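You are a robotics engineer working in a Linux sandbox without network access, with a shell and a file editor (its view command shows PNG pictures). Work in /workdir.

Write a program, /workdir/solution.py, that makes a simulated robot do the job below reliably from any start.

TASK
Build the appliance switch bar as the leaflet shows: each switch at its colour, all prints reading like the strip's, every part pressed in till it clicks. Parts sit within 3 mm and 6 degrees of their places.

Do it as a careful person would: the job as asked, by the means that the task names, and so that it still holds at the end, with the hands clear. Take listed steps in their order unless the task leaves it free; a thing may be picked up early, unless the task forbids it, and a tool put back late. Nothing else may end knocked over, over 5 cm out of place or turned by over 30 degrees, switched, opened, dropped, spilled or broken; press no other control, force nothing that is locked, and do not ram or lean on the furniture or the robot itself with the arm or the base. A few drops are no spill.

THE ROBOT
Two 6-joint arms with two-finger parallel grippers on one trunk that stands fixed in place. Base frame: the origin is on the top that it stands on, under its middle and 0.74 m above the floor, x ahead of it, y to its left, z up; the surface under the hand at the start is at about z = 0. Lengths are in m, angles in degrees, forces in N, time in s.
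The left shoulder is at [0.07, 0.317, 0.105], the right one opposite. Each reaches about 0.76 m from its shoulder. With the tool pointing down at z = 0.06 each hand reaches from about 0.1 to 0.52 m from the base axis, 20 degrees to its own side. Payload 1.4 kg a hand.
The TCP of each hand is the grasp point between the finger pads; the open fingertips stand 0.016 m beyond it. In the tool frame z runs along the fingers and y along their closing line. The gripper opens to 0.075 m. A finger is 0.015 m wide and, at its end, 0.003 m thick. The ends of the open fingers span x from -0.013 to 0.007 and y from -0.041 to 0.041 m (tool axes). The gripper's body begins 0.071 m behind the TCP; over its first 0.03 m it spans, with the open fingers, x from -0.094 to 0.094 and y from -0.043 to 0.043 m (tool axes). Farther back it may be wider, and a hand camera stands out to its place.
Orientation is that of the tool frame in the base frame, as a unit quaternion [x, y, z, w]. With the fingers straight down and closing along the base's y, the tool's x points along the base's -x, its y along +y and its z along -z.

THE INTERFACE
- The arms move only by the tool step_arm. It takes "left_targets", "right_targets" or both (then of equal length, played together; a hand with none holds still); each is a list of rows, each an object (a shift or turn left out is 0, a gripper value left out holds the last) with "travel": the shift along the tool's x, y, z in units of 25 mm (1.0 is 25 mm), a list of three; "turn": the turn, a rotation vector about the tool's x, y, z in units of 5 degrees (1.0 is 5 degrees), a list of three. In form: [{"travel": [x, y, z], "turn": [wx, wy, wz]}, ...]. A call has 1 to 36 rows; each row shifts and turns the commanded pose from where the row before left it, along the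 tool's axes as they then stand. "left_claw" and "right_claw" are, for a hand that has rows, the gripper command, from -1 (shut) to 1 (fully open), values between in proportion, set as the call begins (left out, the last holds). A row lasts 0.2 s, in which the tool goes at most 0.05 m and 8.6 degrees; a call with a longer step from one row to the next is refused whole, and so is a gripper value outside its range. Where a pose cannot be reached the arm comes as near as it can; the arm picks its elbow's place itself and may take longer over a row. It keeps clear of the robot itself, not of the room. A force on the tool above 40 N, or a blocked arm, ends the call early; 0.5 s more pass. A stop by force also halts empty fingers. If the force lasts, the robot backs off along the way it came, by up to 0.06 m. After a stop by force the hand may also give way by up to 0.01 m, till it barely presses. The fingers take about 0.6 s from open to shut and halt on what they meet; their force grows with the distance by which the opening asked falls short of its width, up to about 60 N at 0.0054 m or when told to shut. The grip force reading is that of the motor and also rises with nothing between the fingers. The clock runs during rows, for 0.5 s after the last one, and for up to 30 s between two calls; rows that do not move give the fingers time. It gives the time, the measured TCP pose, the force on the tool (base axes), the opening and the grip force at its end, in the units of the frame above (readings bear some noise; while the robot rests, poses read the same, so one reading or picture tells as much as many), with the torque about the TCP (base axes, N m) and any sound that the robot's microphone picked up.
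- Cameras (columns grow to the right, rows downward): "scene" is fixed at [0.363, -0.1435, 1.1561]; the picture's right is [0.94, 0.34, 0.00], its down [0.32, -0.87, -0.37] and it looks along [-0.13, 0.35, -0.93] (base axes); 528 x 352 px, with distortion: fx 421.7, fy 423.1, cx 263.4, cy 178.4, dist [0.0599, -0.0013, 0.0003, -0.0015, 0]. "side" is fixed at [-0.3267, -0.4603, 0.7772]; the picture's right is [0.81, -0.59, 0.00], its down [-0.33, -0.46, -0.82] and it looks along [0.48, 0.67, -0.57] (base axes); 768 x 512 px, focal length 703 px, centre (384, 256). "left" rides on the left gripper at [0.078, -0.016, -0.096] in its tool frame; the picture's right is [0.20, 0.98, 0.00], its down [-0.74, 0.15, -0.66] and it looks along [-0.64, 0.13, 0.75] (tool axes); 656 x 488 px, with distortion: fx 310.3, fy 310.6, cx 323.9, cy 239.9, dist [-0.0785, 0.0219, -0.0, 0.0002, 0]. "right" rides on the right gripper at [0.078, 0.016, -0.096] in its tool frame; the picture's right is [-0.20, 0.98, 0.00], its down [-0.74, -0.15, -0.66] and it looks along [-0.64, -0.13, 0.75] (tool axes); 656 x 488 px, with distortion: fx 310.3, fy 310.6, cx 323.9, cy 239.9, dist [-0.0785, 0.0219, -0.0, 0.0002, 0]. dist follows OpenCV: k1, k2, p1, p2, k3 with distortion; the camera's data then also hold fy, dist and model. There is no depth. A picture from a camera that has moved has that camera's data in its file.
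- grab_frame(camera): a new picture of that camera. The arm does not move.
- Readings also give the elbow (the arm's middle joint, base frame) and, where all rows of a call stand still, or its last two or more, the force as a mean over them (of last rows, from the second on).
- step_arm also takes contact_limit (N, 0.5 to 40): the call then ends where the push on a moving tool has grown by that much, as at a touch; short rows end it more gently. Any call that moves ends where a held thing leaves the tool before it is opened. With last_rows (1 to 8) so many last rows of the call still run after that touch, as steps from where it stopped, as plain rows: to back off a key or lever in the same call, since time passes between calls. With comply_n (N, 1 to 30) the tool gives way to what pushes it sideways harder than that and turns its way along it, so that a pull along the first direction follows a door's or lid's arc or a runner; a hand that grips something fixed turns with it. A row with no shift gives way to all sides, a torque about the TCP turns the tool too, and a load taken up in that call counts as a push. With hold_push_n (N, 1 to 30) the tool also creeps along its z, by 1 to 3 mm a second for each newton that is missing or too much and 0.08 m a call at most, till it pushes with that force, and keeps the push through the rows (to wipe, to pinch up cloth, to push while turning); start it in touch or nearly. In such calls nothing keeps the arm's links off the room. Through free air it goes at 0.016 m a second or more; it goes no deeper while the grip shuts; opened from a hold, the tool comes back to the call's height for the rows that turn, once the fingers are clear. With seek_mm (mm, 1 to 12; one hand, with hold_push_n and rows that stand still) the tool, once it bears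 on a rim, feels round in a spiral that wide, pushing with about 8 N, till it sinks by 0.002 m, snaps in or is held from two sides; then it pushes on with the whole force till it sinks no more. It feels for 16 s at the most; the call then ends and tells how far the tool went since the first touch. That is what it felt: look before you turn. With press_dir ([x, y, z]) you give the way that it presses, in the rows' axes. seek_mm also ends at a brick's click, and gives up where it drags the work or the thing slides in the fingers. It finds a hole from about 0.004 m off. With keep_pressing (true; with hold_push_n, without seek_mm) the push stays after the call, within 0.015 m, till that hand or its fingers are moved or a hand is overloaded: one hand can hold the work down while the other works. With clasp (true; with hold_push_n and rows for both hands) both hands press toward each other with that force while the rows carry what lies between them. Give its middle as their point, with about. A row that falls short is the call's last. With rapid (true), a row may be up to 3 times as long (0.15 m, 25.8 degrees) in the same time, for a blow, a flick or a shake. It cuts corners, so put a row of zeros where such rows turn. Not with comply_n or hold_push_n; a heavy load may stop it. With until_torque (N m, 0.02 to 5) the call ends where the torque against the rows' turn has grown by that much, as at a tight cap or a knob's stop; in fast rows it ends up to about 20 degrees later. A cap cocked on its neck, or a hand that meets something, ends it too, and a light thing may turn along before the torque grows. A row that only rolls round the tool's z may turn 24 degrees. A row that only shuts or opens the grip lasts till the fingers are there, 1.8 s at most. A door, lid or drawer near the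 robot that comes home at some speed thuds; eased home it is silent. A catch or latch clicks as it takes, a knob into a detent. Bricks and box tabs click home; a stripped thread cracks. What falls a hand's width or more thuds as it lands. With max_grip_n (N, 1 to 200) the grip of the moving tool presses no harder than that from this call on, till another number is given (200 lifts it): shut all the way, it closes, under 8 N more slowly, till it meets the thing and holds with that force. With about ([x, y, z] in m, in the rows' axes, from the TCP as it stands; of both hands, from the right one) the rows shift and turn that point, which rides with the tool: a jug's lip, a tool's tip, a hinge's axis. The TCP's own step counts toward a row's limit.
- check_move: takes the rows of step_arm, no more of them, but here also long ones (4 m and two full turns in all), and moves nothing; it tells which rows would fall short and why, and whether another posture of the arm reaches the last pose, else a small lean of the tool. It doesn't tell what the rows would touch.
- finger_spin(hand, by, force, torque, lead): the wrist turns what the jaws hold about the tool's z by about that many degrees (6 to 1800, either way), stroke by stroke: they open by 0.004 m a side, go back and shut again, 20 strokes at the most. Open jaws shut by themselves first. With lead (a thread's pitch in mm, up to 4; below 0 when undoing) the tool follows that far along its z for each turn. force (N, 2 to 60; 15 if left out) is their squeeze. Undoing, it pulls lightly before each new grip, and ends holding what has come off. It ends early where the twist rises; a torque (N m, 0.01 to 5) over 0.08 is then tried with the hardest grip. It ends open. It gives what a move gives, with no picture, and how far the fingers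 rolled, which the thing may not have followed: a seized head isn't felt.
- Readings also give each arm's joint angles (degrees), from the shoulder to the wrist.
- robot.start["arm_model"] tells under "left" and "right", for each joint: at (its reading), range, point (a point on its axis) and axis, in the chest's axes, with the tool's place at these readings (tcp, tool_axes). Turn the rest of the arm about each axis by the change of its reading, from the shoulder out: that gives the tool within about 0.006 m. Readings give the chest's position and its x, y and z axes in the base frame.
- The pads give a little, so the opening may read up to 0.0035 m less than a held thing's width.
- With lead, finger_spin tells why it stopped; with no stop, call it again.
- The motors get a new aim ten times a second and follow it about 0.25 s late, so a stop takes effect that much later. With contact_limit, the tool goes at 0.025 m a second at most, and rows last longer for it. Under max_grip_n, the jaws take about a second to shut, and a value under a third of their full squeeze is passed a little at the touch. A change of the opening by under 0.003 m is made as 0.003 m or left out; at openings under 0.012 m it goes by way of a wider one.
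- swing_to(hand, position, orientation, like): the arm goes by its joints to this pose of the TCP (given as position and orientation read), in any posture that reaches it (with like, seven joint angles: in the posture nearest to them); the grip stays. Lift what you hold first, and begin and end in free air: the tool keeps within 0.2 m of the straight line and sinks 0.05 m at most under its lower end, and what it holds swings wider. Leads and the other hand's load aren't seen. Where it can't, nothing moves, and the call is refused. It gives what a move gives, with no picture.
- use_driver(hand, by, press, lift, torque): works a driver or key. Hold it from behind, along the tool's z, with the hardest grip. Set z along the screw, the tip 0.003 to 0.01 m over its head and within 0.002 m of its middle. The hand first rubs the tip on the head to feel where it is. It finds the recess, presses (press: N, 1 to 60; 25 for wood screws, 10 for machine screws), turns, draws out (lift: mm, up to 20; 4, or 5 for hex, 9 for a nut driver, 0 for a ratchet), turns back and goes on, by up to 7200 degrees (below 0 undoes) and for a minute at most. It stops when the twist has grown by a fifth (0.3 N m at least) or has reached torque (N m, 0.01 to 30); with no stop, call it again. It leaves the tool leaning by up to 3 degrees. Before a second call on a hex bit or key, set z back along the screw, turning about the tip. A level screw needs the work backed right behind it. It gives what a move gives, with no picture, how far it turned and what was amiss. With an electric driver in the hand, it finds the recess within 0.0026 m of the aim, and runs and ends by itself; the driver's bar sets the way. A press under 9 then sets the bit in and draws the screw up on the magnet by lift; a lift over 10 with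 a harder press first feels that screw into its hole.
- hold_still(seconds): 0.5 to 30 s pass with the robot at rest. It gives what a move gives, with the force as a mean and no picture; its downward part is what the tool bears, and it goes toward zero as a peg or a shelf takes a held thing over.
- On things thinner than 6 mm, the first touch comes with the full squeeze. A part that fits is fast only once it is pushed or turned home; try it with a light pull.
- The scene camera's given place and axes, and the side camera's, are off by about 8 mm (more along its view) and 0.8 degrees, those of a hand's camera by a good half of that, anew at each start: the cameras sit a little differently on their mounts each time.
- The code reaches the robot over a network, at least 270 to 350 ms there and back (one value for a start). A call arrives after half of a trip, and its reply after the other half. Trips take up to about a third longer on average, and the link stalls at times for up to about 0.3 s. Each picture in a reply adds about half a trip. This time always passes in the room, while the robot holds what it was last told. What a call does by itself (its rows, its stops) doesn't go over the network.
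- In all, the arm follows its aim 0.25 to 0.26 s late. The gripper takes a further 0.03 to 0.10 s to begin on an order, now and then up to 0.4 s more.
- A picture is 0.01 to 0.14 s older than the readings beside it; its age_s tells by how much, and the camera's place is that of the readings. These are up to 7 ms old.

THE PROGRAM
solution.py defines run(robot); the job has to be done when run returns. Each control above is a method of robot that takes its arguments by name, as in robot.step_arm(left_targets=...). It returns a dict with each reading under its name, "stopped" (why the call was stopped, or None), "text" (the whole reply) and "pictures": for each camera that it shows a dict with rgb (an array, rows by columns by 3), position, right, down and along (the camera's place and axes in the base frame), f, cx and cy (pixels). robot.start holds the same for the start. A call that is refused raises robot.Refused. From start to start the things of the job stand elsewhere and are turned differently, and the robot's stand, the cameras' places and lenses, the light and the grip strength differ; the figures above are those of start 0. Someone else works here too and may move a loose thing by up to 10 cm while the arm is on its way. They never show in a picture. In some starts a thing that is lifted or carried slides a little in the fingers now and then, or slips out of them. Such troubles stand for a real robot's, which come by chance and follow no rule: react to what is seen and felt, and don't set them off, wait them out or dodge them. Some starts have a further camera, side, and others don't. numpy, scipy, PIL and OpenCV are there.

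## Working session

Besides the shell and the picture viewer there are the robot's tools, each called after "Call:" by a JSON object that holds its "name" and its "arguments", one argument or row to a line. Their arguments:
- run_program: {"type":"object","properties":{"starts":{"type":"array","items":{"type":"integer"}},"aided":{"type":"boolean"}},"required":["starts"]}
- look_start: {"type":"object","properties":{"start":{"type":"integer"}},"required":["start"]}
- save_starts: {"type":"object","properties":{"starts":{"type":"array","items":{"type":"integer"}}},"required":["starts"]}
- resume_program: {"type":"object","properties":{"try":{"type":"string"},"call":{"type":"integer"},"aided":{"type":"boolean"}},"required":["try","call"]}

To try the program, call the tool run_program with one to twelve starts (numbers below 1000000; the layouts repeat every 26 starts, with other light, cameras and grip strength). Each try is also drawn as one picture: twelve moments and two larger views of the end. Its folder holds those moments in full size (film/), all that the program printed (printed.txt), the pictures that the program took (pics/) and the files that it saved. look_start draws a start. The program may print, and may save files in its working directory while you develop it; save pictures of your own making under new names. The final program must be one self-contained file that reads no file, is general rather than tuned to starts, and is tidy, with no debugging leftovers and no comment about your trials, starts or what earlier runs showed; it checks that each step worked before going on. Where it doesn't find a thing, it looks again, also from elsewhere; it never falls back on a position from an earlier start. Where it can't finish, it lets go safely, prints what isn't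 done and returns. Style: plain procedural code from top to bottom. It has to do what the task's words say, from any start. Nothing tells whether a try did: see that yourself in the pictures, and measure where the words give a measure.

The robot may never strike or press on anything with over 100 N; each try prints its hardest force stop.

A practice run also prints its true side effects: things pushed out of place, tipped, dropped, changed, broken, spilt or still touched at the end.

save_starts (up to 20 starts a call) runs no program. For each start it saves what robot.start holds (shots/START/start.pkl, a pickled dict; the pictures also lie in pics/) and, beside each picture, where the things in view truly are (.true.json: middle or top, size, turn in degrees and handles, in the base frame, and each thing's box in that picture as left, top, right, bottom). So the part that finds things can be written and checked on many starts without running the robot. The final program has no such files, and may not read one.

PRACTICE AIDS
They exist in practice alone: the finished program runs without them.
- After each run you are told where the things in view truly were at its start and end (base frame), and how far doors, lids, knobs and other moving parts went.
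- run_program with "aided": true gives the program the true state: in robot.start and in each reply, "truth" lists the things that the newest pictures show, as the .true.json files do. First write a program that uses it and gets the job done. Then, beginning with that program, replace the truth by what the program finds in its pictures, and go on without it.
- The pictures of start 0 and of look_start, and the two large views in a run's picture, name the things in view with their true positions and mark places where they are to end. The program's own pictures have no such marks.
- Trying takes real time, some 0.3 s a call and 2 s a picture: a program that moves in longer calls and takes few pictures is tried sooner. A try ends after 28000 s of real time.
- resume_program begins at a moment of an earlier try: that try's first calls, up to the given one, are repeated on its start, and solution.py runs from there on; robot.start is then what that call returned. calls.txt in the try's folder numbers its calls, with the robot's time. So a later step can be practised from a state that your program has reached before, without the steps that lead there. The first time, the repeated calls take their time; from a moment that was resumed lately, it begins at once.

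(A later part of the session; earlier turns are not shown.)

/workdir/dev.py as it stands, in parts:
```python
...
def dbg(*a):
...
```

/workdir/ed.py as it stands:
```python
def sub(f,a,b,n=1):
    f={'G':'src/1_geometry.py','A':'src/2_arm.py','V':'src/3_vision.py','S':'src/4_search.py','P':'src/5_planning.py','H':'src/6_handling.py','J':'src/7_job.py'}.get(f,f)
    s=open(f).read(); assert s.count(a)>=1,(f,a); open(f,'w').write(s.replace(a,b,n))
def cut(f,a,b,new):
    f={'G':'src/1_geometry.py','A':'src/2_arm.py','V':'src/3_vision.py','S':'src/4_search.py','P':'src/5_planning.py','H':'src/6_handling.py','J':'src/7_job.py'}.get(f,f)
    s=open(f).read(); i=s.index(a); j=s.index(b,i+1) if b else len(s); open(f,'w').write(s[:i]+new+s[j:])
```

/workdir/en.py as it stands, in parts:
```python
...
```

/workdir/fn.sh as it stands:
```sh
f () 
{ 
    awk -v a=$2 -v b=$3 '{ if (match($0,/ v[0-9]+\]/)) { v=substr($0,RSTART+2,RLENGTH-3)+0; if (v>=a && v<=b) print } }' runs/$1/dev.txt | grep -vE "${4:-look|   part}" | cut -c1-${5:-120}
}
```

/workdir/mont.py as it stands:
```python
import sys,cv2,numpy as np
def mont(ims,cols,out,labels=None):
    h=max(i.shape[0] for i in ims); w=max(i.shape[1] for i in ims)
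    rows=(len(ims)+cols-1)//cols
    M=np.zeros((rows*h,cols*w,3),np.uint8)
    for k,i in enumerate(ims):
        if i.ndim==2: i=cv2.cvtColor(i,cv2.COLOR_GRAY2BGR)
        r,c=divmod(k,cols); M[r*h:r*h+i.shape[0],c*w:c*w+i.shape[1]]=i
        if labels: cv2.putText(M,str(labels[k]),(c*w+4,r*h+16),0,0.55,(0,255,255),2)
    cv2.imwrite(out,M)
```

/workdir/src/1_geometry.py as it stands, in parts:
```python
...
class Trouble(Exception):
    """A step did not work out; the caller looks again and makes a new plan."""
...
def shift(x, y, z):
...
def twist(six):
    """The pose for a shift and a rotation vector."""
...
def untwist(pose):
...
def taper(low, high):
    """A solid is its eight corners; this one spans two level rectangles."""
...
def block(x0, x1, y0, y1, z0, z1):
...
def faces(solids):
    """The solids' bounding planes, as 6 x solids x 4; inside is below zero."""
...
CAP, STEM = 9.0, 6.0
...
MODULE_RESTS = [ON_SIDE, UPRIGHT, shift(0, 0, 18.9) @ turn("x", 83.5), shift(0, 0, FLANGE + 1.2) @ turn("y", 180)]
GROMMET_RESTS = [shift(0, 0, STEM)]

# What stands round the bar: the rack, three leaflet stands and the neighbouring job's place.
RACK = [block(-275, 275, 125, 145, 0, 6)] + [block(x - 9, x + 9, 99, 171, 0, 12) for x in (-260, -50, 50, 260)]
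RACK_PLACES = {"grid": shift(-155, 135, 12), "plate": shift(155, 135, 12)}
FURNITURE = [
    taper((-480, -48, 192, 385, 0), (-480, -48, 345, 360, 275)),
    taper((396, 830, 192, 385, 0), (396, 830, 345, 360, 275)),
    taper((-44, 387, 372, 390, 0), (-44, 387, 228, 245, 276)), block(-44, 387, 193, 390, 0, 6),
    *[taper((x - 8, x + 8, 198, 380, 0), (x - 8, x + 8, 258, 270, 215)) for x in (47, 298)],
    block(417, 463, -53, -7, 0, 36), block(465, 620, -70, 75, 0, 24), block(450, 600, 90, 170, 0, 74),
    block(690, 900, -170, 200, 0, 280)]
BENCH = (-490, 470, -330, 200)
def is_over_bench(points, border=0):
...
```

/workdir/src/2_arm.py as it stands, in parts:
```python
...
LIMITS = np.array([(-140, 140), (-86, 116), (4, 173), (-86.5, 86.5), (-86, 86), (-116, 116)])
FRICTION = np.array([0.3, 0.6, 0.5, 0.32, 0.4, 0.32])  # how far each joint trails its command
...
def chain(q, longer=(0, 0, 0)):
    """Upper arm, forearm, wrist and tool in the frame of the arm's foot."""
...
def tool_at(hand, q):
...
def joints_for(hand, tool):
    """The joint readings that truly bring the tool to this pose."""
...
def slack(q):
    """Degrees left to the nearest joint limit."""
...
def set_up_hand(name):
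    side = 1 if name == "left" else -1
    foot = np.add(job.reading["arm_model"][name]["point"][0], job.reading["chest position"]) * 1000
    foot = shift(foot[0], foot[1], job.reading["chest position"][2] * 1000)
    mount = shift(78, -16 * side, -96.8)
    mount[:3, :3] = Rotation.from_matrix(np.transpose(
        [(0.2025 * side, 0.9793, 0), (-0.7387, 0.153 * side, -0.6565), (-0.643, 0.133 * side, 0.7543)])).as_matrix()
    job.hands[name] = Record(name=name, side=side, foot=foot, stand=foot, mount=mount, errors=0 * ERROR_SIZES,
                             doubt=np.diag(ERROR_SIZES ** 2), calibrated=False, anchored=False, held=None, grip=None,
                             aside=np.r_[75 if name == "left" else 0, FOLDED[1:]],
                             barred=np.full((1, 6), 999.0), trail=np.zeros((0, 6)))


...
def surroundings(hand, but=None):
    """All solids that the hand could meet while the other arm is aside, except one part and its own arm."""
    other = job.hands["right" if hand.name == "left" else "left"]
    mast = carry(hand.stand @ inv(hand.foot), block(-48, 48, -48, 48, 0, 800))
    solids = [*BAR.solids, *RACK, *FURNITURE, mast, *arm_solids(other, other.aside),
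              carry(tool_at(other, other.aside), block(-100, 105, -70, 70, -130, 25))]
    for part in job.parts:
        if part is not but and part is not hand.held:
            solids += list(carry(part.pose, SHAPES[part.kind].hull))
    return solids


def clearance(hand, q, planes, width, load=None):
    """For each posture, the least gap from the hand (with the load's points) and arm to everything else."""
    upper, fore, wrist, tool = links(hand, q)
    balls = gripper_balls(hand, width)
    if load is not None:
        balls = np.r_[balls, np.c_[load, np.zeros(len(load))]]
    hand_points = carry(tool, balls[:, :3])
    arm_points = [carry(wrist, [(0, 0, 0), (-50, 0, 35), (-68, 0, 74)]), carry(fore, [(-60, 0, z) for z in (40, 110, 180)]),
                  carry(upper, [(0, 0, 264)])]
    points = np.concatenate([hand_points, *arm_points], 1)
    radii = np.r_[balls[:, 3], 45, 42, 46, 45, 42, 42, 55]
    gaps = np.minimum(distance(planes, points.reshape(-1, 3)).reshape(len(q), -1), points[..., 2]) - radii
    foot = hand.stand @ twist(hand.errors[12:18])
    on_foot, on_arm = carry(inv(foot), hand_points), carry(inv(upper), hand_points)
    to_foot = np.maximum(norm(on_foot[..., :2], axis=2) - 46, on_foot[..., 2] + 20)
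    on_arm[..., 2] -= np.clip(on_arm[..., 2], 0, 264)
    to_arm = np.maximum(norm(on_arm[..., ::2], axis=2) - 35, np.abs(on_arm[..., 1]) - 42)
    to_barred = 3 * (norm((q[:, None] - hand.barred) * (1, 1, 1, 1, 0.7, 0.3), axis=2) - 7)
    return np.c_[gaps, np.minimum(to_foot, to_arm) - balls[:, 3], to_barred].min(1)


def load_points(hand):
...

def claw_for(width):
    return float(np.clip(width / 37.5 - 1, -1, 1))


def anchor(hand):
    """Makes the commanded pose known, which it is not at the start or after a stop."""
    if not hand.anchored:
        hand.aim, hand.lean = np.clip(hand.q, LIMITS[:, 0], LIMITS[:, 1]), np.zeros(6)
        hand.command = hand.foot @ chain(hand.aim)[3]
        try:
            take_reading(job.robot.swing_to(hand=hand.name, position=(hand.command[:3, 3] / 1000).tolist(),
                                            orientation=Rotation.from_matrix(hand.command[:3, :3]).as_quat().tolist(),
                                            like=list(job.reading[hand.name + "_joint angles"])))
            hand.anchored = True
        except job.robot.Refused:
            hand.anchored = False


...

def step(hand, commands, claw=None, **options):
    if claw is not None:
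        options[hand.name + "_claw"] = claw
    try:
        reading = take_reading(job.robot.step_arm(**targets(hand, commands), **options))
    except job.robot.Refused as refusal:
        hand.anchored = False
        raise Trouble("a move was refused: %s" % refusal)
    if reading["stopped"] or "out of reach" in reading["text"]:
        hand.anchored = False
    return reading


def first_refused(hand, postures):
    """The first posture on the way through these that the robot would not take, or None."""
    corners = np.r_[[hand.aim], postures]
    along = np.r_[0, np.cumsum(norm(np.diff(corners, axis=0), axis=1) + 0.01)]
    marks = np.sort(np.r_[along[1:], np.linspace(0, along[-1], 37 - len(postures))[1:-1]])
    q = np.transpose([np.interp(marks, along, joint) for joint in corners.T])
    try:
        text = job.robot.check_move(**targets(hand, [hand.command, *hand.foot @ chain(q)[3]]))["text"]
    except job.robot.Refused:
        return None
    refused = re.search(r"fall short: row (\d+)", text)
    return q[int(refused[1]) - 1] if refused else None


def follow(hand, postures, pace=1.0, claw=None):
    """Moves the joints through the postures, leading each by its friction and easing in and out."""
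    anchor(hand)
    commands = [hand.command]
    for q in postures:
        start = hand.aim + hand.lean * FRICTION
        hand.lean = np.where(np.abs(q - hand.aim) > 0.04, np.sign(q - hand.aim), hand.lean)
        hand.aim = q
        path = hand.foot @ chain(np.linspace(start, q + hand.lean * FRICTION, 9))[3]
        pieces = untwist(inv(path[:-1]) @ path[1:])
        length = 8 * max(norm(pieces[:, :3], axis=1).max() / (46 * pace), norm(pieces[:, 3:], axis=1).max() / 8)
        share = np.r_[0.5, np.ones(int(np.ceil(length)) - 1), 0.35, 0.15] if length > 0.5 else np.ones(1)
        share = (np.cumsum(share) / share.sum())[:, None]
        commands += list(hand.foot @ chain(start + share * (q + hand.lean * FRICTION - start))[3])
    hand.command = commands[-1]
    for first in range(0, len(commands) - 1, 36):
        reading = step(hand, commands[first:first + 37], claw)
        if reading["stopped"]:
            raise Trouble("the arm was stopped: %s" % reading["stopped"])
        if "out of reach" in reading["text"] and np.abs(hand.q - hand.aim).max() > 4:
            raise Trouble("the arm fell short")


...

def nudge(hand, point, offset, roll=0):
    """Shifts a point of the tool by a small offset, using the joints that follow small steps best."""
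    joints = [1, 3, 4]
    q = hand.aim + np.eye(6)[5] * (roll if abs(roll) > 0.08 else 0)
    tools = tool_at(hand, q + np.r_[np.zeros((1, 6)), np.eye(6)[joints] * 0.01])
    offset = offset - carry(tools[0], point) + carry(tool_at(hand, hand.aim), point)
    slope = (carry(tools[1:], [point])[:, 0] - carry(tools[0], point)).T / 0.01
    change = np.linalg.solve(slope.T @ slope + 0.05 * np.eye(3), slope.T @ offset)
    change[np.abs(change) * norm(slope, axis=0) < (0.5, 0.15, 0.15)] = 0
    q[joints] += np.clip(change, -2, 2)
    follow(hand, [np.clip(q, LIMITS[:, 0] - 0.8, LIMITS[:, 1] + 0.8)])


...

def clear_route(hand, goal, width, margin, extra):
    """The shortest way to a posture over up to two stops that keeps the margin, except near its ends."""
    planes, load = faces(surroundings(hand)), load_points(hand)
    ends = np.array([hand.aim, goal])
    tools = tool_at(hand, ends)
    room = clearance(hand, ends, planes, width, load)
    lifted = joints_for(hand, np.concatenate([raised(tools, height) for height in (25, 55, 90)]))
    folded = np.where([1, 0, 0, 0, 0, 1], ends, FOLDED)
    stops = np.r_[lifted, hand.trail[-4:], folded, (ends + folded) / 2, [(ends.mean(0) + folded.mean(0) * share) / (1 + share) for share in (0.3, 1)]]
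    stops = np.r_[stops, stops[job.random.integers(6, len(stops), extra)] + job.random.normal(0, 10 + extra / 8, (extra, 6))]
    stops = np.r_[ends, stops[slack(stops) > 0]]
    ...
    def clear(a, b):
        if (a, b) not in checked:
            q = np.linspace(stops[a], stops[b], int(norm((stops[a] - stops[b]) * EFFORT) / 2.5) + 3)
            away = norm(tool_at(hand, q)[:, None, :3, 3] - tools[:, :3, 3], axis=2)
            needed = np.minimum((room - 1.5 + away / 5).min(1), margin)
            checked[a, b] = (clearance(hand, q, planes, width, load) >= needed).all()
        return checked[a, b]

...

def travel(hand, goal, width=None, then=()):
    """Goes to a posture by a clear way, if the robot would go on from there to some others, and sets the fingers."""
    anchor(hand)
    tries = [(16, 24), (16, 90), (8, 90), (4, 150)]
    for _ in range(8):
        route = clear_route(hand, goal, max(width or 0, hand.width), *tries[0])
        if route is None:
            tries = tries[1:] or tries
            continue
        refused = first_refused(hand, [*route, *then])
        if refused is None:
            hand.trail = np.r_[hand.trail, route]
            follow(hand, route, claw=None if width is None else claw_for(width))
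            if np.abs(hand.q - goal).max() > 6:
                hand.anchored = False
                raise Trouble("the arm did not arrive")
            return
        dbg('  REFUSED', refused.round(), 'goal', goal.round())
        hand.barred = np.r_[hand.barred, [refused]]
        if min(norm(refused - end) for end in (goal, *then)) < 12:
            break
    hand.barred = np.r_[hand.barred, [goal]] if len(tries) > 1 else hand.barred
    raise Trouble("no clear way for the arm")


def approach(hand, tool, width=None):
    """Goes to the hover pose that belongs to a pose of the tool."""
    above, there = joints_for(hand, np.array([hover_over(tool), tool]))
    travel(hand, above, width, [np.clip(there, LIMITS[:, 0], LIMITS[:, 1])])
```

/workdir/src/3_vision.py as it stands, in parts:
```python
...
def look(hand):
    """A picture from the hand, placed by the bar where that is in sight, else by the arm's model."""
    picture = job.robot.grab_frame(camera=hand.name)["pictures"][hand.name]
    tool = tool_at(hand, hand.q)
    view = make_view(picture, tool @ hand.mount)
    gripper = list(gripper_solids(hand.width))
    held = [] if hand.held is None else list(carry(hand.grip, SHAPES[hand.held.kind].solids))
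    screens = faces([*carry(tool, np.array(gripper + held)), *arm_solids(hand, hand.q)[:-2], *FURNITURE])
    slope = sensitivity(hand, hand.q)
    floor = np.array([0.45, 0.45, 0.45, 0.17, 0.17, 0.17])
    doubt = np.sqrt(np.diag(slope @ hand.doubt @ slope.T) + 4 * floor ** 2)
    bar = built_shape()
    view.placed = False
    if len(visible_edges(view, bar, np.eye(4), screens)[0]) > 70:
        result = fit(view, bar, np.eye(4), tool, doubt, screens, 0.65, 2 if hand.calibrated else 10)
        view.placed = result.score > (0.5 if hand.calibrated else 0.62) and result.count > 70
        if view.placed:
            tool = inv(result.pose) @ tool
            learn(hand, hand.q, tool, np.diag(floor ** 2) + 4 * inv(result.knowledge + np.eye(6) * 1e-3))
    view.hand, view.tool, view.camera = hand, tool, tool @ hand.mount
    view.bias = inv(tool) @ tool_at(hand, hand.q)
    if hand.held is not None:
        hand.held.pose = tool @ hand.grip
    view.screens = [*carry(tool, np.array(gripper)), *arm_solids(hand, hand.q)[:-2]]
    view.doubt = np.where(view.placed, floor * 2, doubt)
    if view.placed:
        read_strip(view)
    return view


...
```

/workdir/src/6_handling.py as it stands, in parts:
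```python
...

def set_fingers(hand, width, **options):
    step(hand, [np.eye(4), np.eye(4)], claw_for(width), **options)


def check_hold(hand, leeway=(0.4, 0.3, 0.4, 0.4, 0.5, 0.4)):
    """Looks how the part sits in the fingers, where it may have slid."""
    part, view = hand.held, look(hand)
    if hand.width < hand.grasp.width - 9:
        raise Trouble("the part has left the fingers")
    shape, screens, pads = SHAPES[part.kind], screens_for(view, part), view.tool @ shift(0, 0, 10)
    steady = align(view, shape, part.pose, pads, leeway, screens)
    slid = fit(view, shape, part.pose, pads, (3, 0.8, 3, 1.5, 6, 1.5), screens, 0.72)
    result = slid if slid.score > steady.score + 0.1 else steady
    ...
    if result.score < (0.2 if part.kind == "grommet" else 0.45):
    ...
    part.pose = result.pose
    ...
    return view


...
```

View /workdir/start0/pics/000_scene.png

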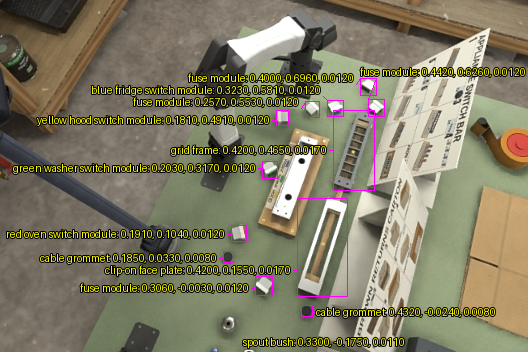

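```bash
cd /workdir; for i in 6 7 8; do echo "--- x$i"; cat x$i.py | head -50; done; ls runs | tail -12
```

```text
--- x6
def run(robot):
    hand = take_up(robot); part = hand.held; seat = shift(0, 0, 56.7)
    global let_go
    def let_go(hand, w):
        check_hold(hand); dbg('RESULT', job.clicks, untwist(inv(seat) @ part.pose))
        glide(hand, raised(tool_at(hand, hand.q), 30), 0.3)
    for off in ((0, 0, 0), (0, 0.7, 0), (0, -0.7, 0), (1.5, 0, 0), (0, 1.8, 0), (-1.5, -1.5, 0), (0, 0, 0), (0, 0, 0)):
        job.clicks = 11; dbg('OFFSET', off)
        try: insert(hand, seat, 12, off)
        except Trouble as t: dbg('TROUBLE', t); recover(hand)
--- x7
def run(robot):
    get_ready(robot)
    explore(lambda: sum(p.kind == 'grommet' for p in job.parts) >= 2)
    hand = job.hands['left']
    for part in [p for p in job.parts if p.kind == 'grommet']:
        angle, tilt = lattice(np.arange(0, 360, 15), (-30, -40)).T
        tools = shift(*part.pose[:3, 3]) @ turn('z', angle) @ turn('y', tilt) @ DOWN @ shift(-1, 0, -42)
        q = joints_for(hand, tools); q = q[slack(q) > 1]
        q = q[clearance(hand, q, faces(surroundings(hand)), 75) > 4] if len(q) else q
        for one in (q[:1], q[-1:]):
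            if reach_any(hand, one): dbg('SIDE', refit(look(hand), part))
    seat = shift(60, 0, FLOOR)
    for rnd in range(2):
        part = [p for p in job.parts if p.kind == 'grommet'][0]
        for _ in range(6):
            try:
                plan = make_plan(part, seat)
                if hand.held is None: take(part, plan)
                if hand.held is part:
                    place = choose_place(hand, plan, True)
                    if plan.is_seat[place]: break
                    set_down(hand, plan.poses[place])
            except Trouble as t: dbg('TROUBLE', t); recover(hand)
        pose = plan.poses[place]
        approach(hand, pose @ inv(hand.grip))
        view = line_up(hand, raised(pose, 12.3), (0, 0, -9))
        base, z0 = tool_at(hand, hand.aim), part.pose[2, 3] - pose[2, 3]
        for k in range(22):
            off = job.random.uniform(-2.2, 2.2, 2)
            glide(hand, shift(*off, 18 - z0) @ base); glide(hand, shift(*off, 9 - z0) @ base, 0.25)
            view = check_hold(hand); read = tool_at(hand, hand.q); h = part.pose[2, 3] - pose[2, 3]
            e = carry(part.pose, (0, 0, -STEM))[:2] - pose[:2, 3]
            y = view.tool[:2, 1] / norm(view.tool[:2, 1]); x = np.array([y[1], -y[0]]); x *= np.sign(x @ view.tool[:2, 0])
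            glide(hand, shift(*off, 9 - z0 - h - 0.5) @ base, 0.25)
            d = (tool_at(hand, hand.q) - read)[:3, 3]
            dbg('MAP', rnd, '%.2f %.2f  %.2f %.2f  %.1f %.1f' % (e @ x, e @ y, d[:2] @ x, d[:2] @ y, h, h + d[2]), job.reading['left_contact_force'][2], hand.grip[:3, 3], hand.grip[:3, 2] * 57.3)
            glide(hand, shift(*off, 18 - z0) @ base)
        rise(hand); put_back(hand); part.failures = 2
--- x8
def run(robot):
    get_ready(robot); hand = job.hands['left']; out = []
    for x in (-80, 60):
        tool = shift(x, 0, 95) @ DOWN @ turn('z', 180)
        q = min(joints_for(hand, np.array([tool, tool @ turn('z', 180)])), key=lambda q: -slack(q))
        travel(hand, q, 38); aim = hand.aim.copy()
        def go(qs):
            c = [hand.command] + list(hand.foot @ chain(np.array(qs))[3]); hand.command = c[-1]; step(hand, c)
        go([aim])
        for k in range(60):
            want = job.random.choice([-1, 1], 6) * job.random.choice([0, 0.08, 0.15, 0.3, 0.6, 1.2], 6)
            want = np.where(np.abs(aim + want - q) > 1.6, -want, want)
            hold = k % 2 + 1; lead = np.sign(want) * FRICTION * job.random.choice([0.8, 1.0, 1.2])
            before = hand.q, np.array(job.reading['left_joint angles'])[[0, 1, 3, 4, 5, 6]]
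            go([aim + want + lead] * (hold + 1) + [aim + want]); aim = aim + want
            v = look(hand) if k < 20 else None
            out.append((x, hold, want, lead, before[0] - aim + want, hand.q - aim, np.array(job.reading['left_joint angles'])[[0, 1, 3, 4, 5, 6]] - before[1], None if v is None else (v.tool, hand.read)))
        hand.aim, hand.lean = aim, np.zeros(6)
    _pk.dump(out, open('resp.pkl', 'wb'))
020_start9
021_start18
021_start5
021_start7
022_start22
022_start5
022_start9
023_start0
024_start23
025_start0
026_start0
027_start0
```

```bash
cd /workdir; python en.py 020 | cut -c1-330 | grep -E "grommet|plate|grid"; cat t35.py | head -40; cat t37.py
```

```text
020_start0 grommet 2(0.4,0.0)3.1>-0.6>s f17.7 | 3(0.4,0.0)0.0 f21.6
020_start0 grid 5(-1.1,0.1)1.7 f22.0
020_start0 plate 3(0.3,0.0)1.9 f21.3
020_start14 grommet 5(-0.5,-0.2)1.2 f18.2 | 3(0.0,-0.0)4.1>0.8>s f18.1
020_start14 grid 2(-0.6,-0.2)1.8 f16.2
020_start18 grommet 2(0.5,0.2)0.5 f15.5 | 2(-0.1,0.5)4.4>3.7>s FAIL | 2(-0.1,0.5)4.4>2.1>s NOCLICK | 3(0.3,0.1)4.7>1.2>s NOCLICK | 2(-0.1,-0.3)-0.6 NOCLICK | 2(0.0,-0.0)3.9>0.6>s f20.2
020_start18 grid 3(-0.5,-0.1)2.2 f17.1
020_start19 grommet 2(-0.2,0.4)0.5 f16.6 | 4(-0.2,-0.2)4.7>3.9>s FAIL | 2(0.4,0.5)0.3 f15.3
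020_start19 grid 5(-0.2,-0.0)1.6 f17.8
020_start2 grommet 2(-0.5,-0.3)0.4 f18.7 | 4(0.2,-0.1)0.4 NOCLICK | 5(1.9,-0.3)3.9>3.5>s FAIL | 5(-0.1,0.6)0.1 NOCLICK | 3(0.1,-0.6)4.3>-0.1>s NOCLICK | 5(1.4,0.2)4.8>1.4>s f33.8
020_start2 grid 5(-0.7,0.9)1.3 f16.2
020_start2 plate 3(0.1,-0.2)2.9>1.2>s f18.6
020_start20 grommet 2(-0.2,-0.4)4.2>3.7>s FAIL | 2(-0.0,-0.7)0.7 f20.5 | 2(0.4,0.0)1.6 NOCLICK | 3(0.0,0.2)6.9>5.5>s FAIL | 3(-0.0,0.2)2.4 NOCLICK | 5(-0.9,0.4)3.0>0.1>s NOCLICK | 5(-0.5,0.1)0.3 f20.9
020_start20 grid 3(0.1,0.7)6.0>0.8>s f20.8
020_start20 plate 5(-0.0,-0.7)1.8 f20.8
020_start22 grommet 5(0.3,0.5)4.6>4.0>s FAIL | 5(-0.5,0.7)2.8 f18.3 | 4(-0.3,-0.3)0.7 f21.9
020_start22 grid 5(-0.5,-0.0)1.2 f17.7
020_start22 plate 3(0.2,-0.2)9.9>4.1>s FAIL | 5(-0.5,-0.9)3.2>1.1>s f18.8
020_start23 grommet 2(-0.0,-0.6)0.6 f14.7 | 4(-0.5,-0.0)3.2>-0.3>s f16.7
020_start23 grid 5(-1.5,-0.2)1.5 f16.0
020_start24 grommet 3(-0.3,0.4)3.7>3.4>s FAIL | 3(-0.5,-0.3)0.1 f19.5 | 2(0.0,-0.1)-0.0 f20.9
020_start24 grid 3(-0.4,-0.1)1.7 f16.2
020_start5 grommet 3(0.6,-0.0)1.0 f17.6 | 4(0.1,-0.2)2.7 NOCLICK | 2(0.5,-0.0)5.0>4.0>s FAIL | 2(0.2,-0.2)4.8>4.1>s FAIL | 2(-0.3,0.2)4.5>4.4>s FAIL | 4(0.6,0.1)0.2 f18.5
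020_start5 grid 5(-0.8,0.1)5.4>0.4>s f15.1
020_start7 grommet 3(0.1,-0.3)0.6 f20.2 | 3(0.1,-0.1)0.9 NOCLICK | 4(-0.0,-0.4)4.6>4.4>s FAIL | 2(0.5,0.3)5.0>4.5>s FAIL | 2(-0.0,-0.1)0.5 f17.9
020_start7 grid 5(-1.1,0.6)2.0 f17.2
020_start9 grommet 5(-0.7,-1.1)1.0 NOCLICK | 2(-0.1,0.0)2.8>1.1>s NOCLICK | 3(0.1,-0.3)3.5>2.8>s NOCLICK | 2(-0.5,-0.1)-0.9 NOCLICK | 3(0.5,0.2)-0.1 f20.0 | 2(-0.1,0.4)0.2 f21.5
020_start9 grid 4(-0.3,0.5)2.0 f17.2
020_start9 plate 4(-0.2,-0.6)2.2 f19.4
exec(open("t6.py").read().split("if __name__=='__main__'")[0])
from scipy.optimize import least_squares
B=pickle.load(open('selfb.pkl','rb')); setup(24); h=job.hands['left']; h.errors=0*ERROR_SIZES
Q=np.array([(q[k]+q[k-1])/2 for w,q,k in B if 0<k<len(q)]); W=np.array([w for w,q,k in B if 0<k<len(q)])
def own(q,w):
    upper,fore,wrist,tool=chain(q); balls=gripper_balls(h,w); hp=carry(tool,balls[:,:3]); oa=carry(inv(upper),hp)
    tf=np.maximum(norm(hp[...,:2],axis=2)-46,hp[...,2]+20); oa[...,2]-=np.clip(oa[...,2],0,264)
    return (np.minimum(tf,np.maximum(norm(oa[...,::2],axis=2)-35,np.abs(oa[...,1])-42))-balls[:,3]).min(1)
for w in (20,54,75): print(w,(W==w).sum(),np.percentile(own(Q[W==w],w),(1,10,25,50,75,90,99)).round())
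im=np.full((1000,1800,3),255,np.uint8)
def scat(i,x,y,c,name):
    x0,y0=600*(i%3)+40,500*(i//3)+460; sx,sy=520/np.ptp(x),420/np.ptp(y); col=cv2.applyColorMap(((c-c.min())/np.ptp(c)*255).astype(np.uint8),cv2.COLORMAP_JET)[:,0]
    for a,b,k in zip(x,y,col): cv2.circle(im,(int(x0+(a-x.min())*sx),int(y0-(b-y.min())*sy)),3,k.tolist(),-1)
    cv2.putText(im,'%s x %.0f..%.0f y %.0f..%.0f c %.0f..%.0f'%(name,x.min(),x.max(),y.min(),y.max(),c.min(),c.max()),(x0,y0+25),0,.5,0)
up,fo,wr,T=chain(Q)
for i,pt in enumerate(((0,0,0),(-44,0,-55),(-44,0,-166))):
    P=carry(inv(up)@T,[pt])[:,0]; scat(i,P[:,0],P[:,2],np.abs(Q[:,5]),str(pt))
scat(3,Q[:,2],Q[:,3],np.abs(Q[:,4]),'j3 j4 |j5|'); scat(4,Q[:,2],Q[:,1],Q[:,3],'j3 j2 j4'); scat(5,Q[:,5],np.array([own(q[None],w)[0] for q,w in zip(Q,W)]),Q[:,2],'j6 gap j3')
cv2.imwrite('v/a.png',im)
exec(open("pv.py").read().split("if __name__")[0])
sh=SHAPES['grommet']; R=[]; ims=[]
def outline_score(v,pose,sc):
    pts,nr=visible_edges(v,sh,pose,sc); eye=(inv(pose)@v.camera)[:3,3]
    out=~hidden(sh.planes,eye+(pts-eye)*1.3,eye,-0.8)
    o,t=edge_offsets(v,project(v,pts,pose),nr,2); hit=(t>0)&(abs(o)<0.8)
    return hit[out].mean() if out.any() else 0,out.sum()
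for d in sorted(glob.glob('runs/020_*')):
    L=pickle.load(open(d+'/views.pkl','rb'))
    for k in range(min(len(L)-1,40)):
        v=restore(L,k)
        for p in job.parts:
            if p.kind!='grommet' or p.fitted or p is v.hand.held or not in_plain_sight(v,p.pose[None,:3,3])[0]: continue
            sc=screens_for(v,p); pose=shift(*p.pose[:2,3],STEM)
            if len(visible_edges(v,sh,pose,sc)[0])<50: continue
            r=fit(v,sh,pose,pose,np.hypot((2.5,2.5,1,1,1,4),v.doubt),sc,0.68,1)
            o,n=outline_score(v,r.pose,sc); R.append((r.score,o,n,norm(v.camera[:3,3]-pose[:3,3]),r.pose[2,3]))
            im=draw(v,[(sh,r.pose)],4,around(v,r.pose[:3,3],36)); ims.append((o,'%s %d %.2f %.2f'%(d[14:],k,r.score,o),(255*(im/255.)**.6).astype(np.uint8)))
R=np.array(R); print(len(R)); print(np.percentile(R,(2,10,25,50,90),0))
ims.sort(key=lambda x:x[0]); ims=ims[:12]+ims[12::len(ims)//6][:6]
mont([i[2] for i in ims],6,'v/a.png',[i[1] for i in ims])
```

```bash
cd /workdir; . ./fn.sh; f 020_start2 24 24 "look|   part" 200; echo; f 020_start7 29 29 "look|   part" 200; echo; f 020_start9 18 18 "look|   part" 200; f 020_start9 104 104 "look|   part" 200
```

```text
[91 127s v24]   hold 0.53 0.57 n 47 w 25.0 [-0.  0. -0. -0. -0. -0.]
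[91 127s v24]   line [0.2, -0.1, 0.7, -0.1, 0.1, 0.2] True
[92 129s v24]    enter -1 reached 0.4 [ 0.1 -0.4] [0.3, -0.6, 4.2]
[93 130s v24]    push 6 f 7.0 moved [ 0.3  0.1 -0.8]
[94 132s v24]    push 11 f 9.9 moved [ 0.3  0.4 -1.6]
[95 132s v24]    push 16 f 15.7 moved [ 0.4  0.5 -2.3]
[96 134s v24]    push 21 f 21.2 moved [ 0.3  0.5 -2.6]
[97 134s v24]    push 26 f 24.5 moved [ 0.3  0.1 -4.1]
[98 136s v24]    push 31 f 28.4 moved [ 0.5 -0.2 -4.9]
[99 136s v24]   REPLY step_arm None | ['heard: snap'] ['heard']
[99 136s v24]    push 36 f 33.1 moved [ 1.2 -1.9 -6.8]
[100 136s v24]   REPLY step_arm None | ['heard: pop'] ['heard']
[101 140s v24] TROUBLE the part did not click
[103 143s v24] PLACE grommet [-60.    0.   23.7] [0. 0. 1.] True False

[115 183s v29]   hold 0.79 0.79 n 43 w 24.1 [-0.   0.   0.  -0.  -0.1  0. ]
[115 183s v29]   line [0.1, -0.1, -1.9, -1.2, -0.5, 1.2] True
[116 185s v29]    enter -1 reached 0.9 [ 0.2 -0.4] [-0.7, -1.2, 0.5]
[117 186s v29]    push 6 f 8.3 moved [-0.2 -0.  -1.1]
[118 187s v29]    push 11 f 12.0 moved [-0.3 -0.  -1.2]
[119 188s v29]    push 16 f 15.9 moved [-0.3 -0.  -1.6]
[120 188s v29]   REPLY step_arm None | ['heard: snap'] ['heard']
[120 189s v29]    push 21 f 20.2 moved [-0.3 -0.3 -2.4]
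[121 189s v29]   REPLY step_arm None | ['heard: pop'] ['heard']
[122 192s v29] TROUBLE the part did not click
[124 195s v29] PLACE grommet [-60.    0.   23.7] [0. 0. 1.] True False

[62 100s v18]   hold 0.70 0.68 n 53 w 24.4 [ 0.  0. -0. -0. -0.  0.]
[62 100s v18]   line [-0.7, -1.1, 0.8, 0.5, -0.7, 0.3] True
[63 102s v18]    enter -1 reached 1.0 [0.  1.2] [-0.5, -0.3, 3.9]
[64 103s v18]    push 6 f 8.7 moved [ 0.3 -0.1 -0.3]
[65 104s v18]    push 11 f 13.6 moved [ 0.8 -0.2 -0.4]
[66 105s v18]    push 16 f 19.0 moved [ 0.7 -0.3 -0.8]
[67 106s v18]    push 21 f 24.9 moved [ 0.3 -0.2 -1.1]
[68 108s v18]    push 26 f 27.6 moved [-0.3 -1.4 -3.6]
[69 109s v18]    push 31 f 30.8 moved [-0.5 -2.6 -5.2]
[71 112s v18] TROUBLE the part did not click
[73 115s v18] PLACE grommet [60.   0.  23.7] [0. 0. 1.] True False
[510 829s v104]   hold 0.77 0.78 n 139 w 37.0 [-0.  -0.  -0.1 -0.  -0.1  0. ]
[510 829s v104]   line [-0.0, 0.3, -0.0, 0.3, 0.1, 0.2] True
[511 832s v104]    enter 12.2 reached 12.4 [ 0.5 -0.1] [-0.2, 0.5, 1.7]
[512 833s v104]    enter -1 reached 1.0 [-0.8 -0.5] [0.4, 2.5, 4.9]
[513 834s v104]    push 6 f 6.6 moved [-0.6  0.  -0.6]
[514 835s v104]    push 11 f 11.8 moved [-0.1  0.1 -1. ]
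[515 836s v104]    push 16 f 16.6 moved [-0.1 -0.2 -1.7]
[516 838s v104]    push 21 f 20.6 moved [-0.3 -0.4 -1.9]
[517 839s v104]    push 26 f 24.5 moved [-0.  -0.4 -2.1]
[518 840s v104]    push 31 f 27.8 moved [ 1.1 -2.  -3.7]
[519 841s v104]    push 36 f 29.7 moved [ 1.2 -2.2 -5.9]
[520 842s v104]    push 41 f 35.9 moved [ 0.9 -2.3 -6.4]
[522 846s v104] TROUBLE the part did not click
[523 847s v104] PLACE fuse [-65.    0.   56.7] [0. 0. 1.] True True
```

```bash
cd /workdir; cp -r src src_020; cat > _e.py <<'EOF'
from ed import *
# geometry
cut('G','# What stands round the bar','BENCH = ','''# What stands round the bar: the rack, three leaflet stands and the neighbouring job's place.
RACK = [block(-275, 275, 125, 145, 0, 6)] + [block(x - 9, x + 9, 99, 171, 0, 12) for x in (-260, -50, 50, 260)]
RACK_PLACES = {"grid": shift(-155, 135, 12), "plate": shift(155, 135, 12)}
LEAFLETS = [taper((-480, -48, 192, 385, 0), (-480, -48, 345, 360, 275)),
            taper((396, 830, 192, 385, 0), (396, 830, 345, 360, 275)),
            taper((-44, 387, 372, 390, 0), (-44, 387, 228, 245, 276)), block(-44, 387, 193, 390, 0, 6),
            *[taper((x - 8, x + 8, 198, 380, 0), (x - 8, x + 8, 258, 270, 215)) for x in (47, 298)]]
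NEIGHBOUR = [block(417, 463, -53, -7, 0, 36), block(465, 620, -70, 75, 0, 24), block(450, 600, 90, 170, 0, 74),
             block(690, 900, -170, 200, 0, 280)]
''')
sub('G','GROMMET_RESTS = [shift(0, 0, STEM)]','GROMMET_RESTS = [shift(0, 0, STEM + 0.4)]')
sub('A','*RACK, *FURNITURE, mast','*RACK, *LEAFLETS, *NEIGHBOUR, mast')
sub('V','*FURNITURE','*LEAFLETS',9); sub('S','*FURNITURE','*LEAFLETS',9)
# arm
sub('A','calibrated=False, anchored=False, held=None, grip=None,','calibrated=False, usable=True, anchored=False, held=None, grip=None,')
sub('A','np.minimum(to_foot, to_arm) - balls[:, 3]','np.minimum(to_foot, to_arm) - np.minimum(balls[:, 3], 14)')
sub('A','hand.aim, hand.lean = np.clip(hand.q, LIMITS[:, 0], LIMITS[:, 1]), np.zeros(6)','hand.aim = np.clip(hand.q, LIMITS[:, 0], LIMITS[:, 1])')
cut('A','def first_refused','def first_refused','''def set_fingers(hand, width, **options):
    step(hand, [np.eye(4), np.eye(4)], claw_for(width), **options)


''') if False else None
sub('A','def first_refused','''def set_fingers(hand, width, **options):
    step(hand, [np.eye(4), np.eye(4)], **options, **{hand.name + "_claw": float(np.clip(width / 37.5 - 1, -1, 1))})


def shun(hand, q):
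    """Keeps the arm away from this posture from now on."""
    hand.barred = np.r_[hand.barred, [q]]


def first_refused''')
cut('A','def claw_for','def anchor','')
sub('A','''def step(hand, commands, claw=None, **options):
    if claw is not None:
        options[hand.name + "_claw"] = claw
''','''def step(hand, commands, **options):
''')
cut('A','def follow','def nudge','''def follow(hand, postures, pace=1.0, lead=FRICTION):
    """Moves the joints through the postures, easing in and out, and leading each by its friction while it moves."""
    anchor(hand)
    commands = [hand.command]
    for q in postures:
        start, way, hand.aim = hand.aim, q - hand.aim, q
        path = hand.foot @ chain(np.linspace(start, q, 9))[3]
        pieces = untwist(inv(path[:-1]) @ path[1:])
        length = 8 * max(norm(pieces[:, :3], axis=1).max() / (46 * pace), norm(pieces[:, 3:], axis=1).max() / 8)
        share = np.r_[0.4, np.ones(int(np.ceil(length))), 0.35, 0.15] if length > 0.4 else np.ones(1)
        share = (np.cumsum(share) / share.sum())[:, None]
        commands += list(hand.foot @ chain(start + share * way + lead * np.sign(way) * (np.abs(way) > 0.04))[3])
    hand.command = hand.foot @ chain(hand.aim)[3]
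    commands += [commands[-1], hand.command]
    for first in range(0, len(commands) - 1, 36):
        reading = step(hand, commands[first:first + 37])
        if reading["stopped"]:
            raise Trouble("the arm was stopped: %s" % reading["stopped"])
        if "out of reach" in reading["text"] and first + 37 >= len(commands) and np.abs(hand.q - hand.aim).max() > 4:
            shun(hand, hand.aim)
            raise Trouble("the arm fell short")


def glide(hand, tool, pace=0.5, lead=FRICTION):
    """A short straight move of the tool."""
    anchor(hand)
    start = tool_at(hand, hand.aim)
    way = untwist(inv(start) @ tool)
    pieces = int(norm(way[:3]) // 35) + 1
    postures = joints_for(hand, start @ twist(np.outer(np.arange(1, pieces + 1) / pieces, way)))
    if slack(postures).min() < -4:
        raise Trouble("a pose is out of reach")
    follow(hand, np.clip(postures, LIMITS[:, 0] - 0.5, LIMITS[:, 1] + 0.5), pace, lead)


''')
sub('A','''        if "out of reach" in reading["text"] and first + 37 >= len(commands) and np.abs(hand.q - hand.aim).max() > 4:
''','''        if "out of reach" in reading["text"] and np.abs(hand.q - hand.aim).max() > 4:
''')
sub('A','''            shun(hand, hand.aim)
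            raise Trouble("the arm fell short")''','''            raise Trouble("the arm fell short")''')
sub('A','< (0.5, 0.15, 0.15)] = 0','< (0.5, 0.3, 0.3)] = 0')
sub('A','[np.clip(q, LIMITS[:, 0] - 0.8, LIMITS[:, 1] + 0.8)]','[np.clip(q, LIMITS[:, 0] - 0.5, LIMITS[:, 1] + 0.5)]')
sub('A','def clear_route(hand, goal, width, margin, extra):','def clear_route(hand, goal, margin, extra):')
sub('A','except near its ends."""','except near its ends.\n    A load is carried over the bench only."""')
sub('A','planes, load = faces(surroundings(hand)), load_points(hand)','planes, load, width = faces(surroundings(hand)), load_points(hand), hand.width')
sub('A','''            away = norm(tool_at(hand, q)[:, None, :3, 3] - tools[:, :3, 3], axis=2)
''','''            places = tool_at(hand, q)[:, :3, 3]
            away = norm(places[:, None] - tools[:, :3, 3], axis=2)
''')
sub('A','''            checked[a, b] = (clearance(hand, q, planes, width, load) >= needed).all()
''','''            safe = load is None or (is_over_bench(places, 20) | (away.min(1) < 40)).all()
            checked[a, b] = safe and (clearance(hand, q, planes, width, load) >= needed).all()
''')
cut('A','def travel','def approach','''def travel(hand, goal, width=None, then=()):
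    """Sets the fingers and goes to a posture by a clear way, if the robot would go on from there to some others."""
    if width is not None and abs(width - hand.width) > 1.5:
        set_fingers(hand, width)
    anchor(hand)
    tries = [(16, 24), (16, 90), (8, 90), (4, 150)]
    for _ in range(8):
        route = clear_route(hand, goal, *tries[0])
        if route is None:
            tries = tries[1:] or tries
            continue
        refused = first_refused(hand, [*route, *then])
        if refused is None:
            hand.trail = np.r_[hand.trail, route]
            follow(hand, route)
            if np.abs(hand.q - goal).max() > 6:
                hand.anchored = False
                raise Trouble("the arm did not arrive")
            return
        dbg('  REFUSED', refused.round(), 'goal', goal.round())
        shun(hand, refused)
        if min(norm(refused - end) for end in (goal, *then)) < 12:
            break
    raise Trouble("no clear way for the arm")


''')
cut('H','def set_fingers','def check_hold','')
EOF
python _e.py; grep -n "claw" src/*; cat pv.py | head -40
```

```text
src/2_arm.py:225:    step(hand, [np.eye(4), np.eye(4)], **options, **{hand.name + "_claw": float(np.clip(width / 37.5 - 1, -1, 1))})
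import sys,pickle,glob
exec(''.join(open(f).read() for f in sorted(glob.glob('src/[1-9]*.py'))))
from mont import mont
np.set_printoptions(suppress=True,linewidth=200,precision=2)
def load(run):
    return pickle.load(open(glob.glob(f'runs/{run}*/views.pkl')[0],'rb'))
def restore(L,k,parts_from=None):
    e=L[k]; p=dict(e['pic']); p['rgb']=cv2.imdecode(p['rgb'],1)
    v=make_view(p,e['camera']); v.tool=e['tool']; v.placed=e['placed']; v.doubt=e['doubt']; v.screens=e['screens']; v.bias=e['bias']
    [setattr(h,'aside',np.r_[75*(h.side>0),FOLDED[1:]]) for h in e['hands'].values()]
    job.hands=e['hands']; v.hand=job.hands[e['hand'].name]
    job.parts=L[k if parts_from is None else parts_from]['parts']
    for x in job.parts:
        if not hasattr(x,'evidence'): x.evidence=1000 if x.print_seen else 0
    for x,h in zip(job.parts,e['held']):
        if h and parts_from is None: v.hand.held=x
    return v
def draw(v,items,z=1,box=None,dots=True):
    im=np.clip(v.rgb[:,:,::-1],0,255).astype(np.uint8)
    x0,y0,x1,y1=box or (0,0,*v.size)
    im=cv2.resize(im[y0:y1,x0:x1],None,fx=z,fy=z,interpolation=cv2.INTER_CUBIC)
    for shape,pose in items:
        pts,_=visible_edges(v,shape,pose)
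        for x,y in project(v,pts,pose):
            cv2.circle(im,(int(round((x-x0+.5)*z-.5)),int(round((y-y0+.5)*z-.5))),0 if z<3 else 1,(255,0,255),-1)
    return im
def around(v,pt,r):
    x,y=project(v,[pt])[0].astype(int); x=int(np.clip(x,r,v.size[0]-r)); y=int(np.clip(y,r,v.size[1]-r)); return (x-r,y-r,x+r,y+r)
if __name__=='__main__':
    L=load(sys.argv[1]); ims=[]; ks=[int(a) for a in sys.argv[2:]]
    for k in ks:
        v=restore(L,k); items=[(SHAPES[p.kind],v.tool@v.hand.grip if p is v.hand.held else p.pose) for p in job.parts]
        ims.append(draw(v,items+[(BAR,np.eye(4))] if len(ks)<3 else [],1 if len(ks)>1 else 2))
    mont(ims,min(len(ks),2 if len(ks)<5 else 3),'v/a.png',ks)
```

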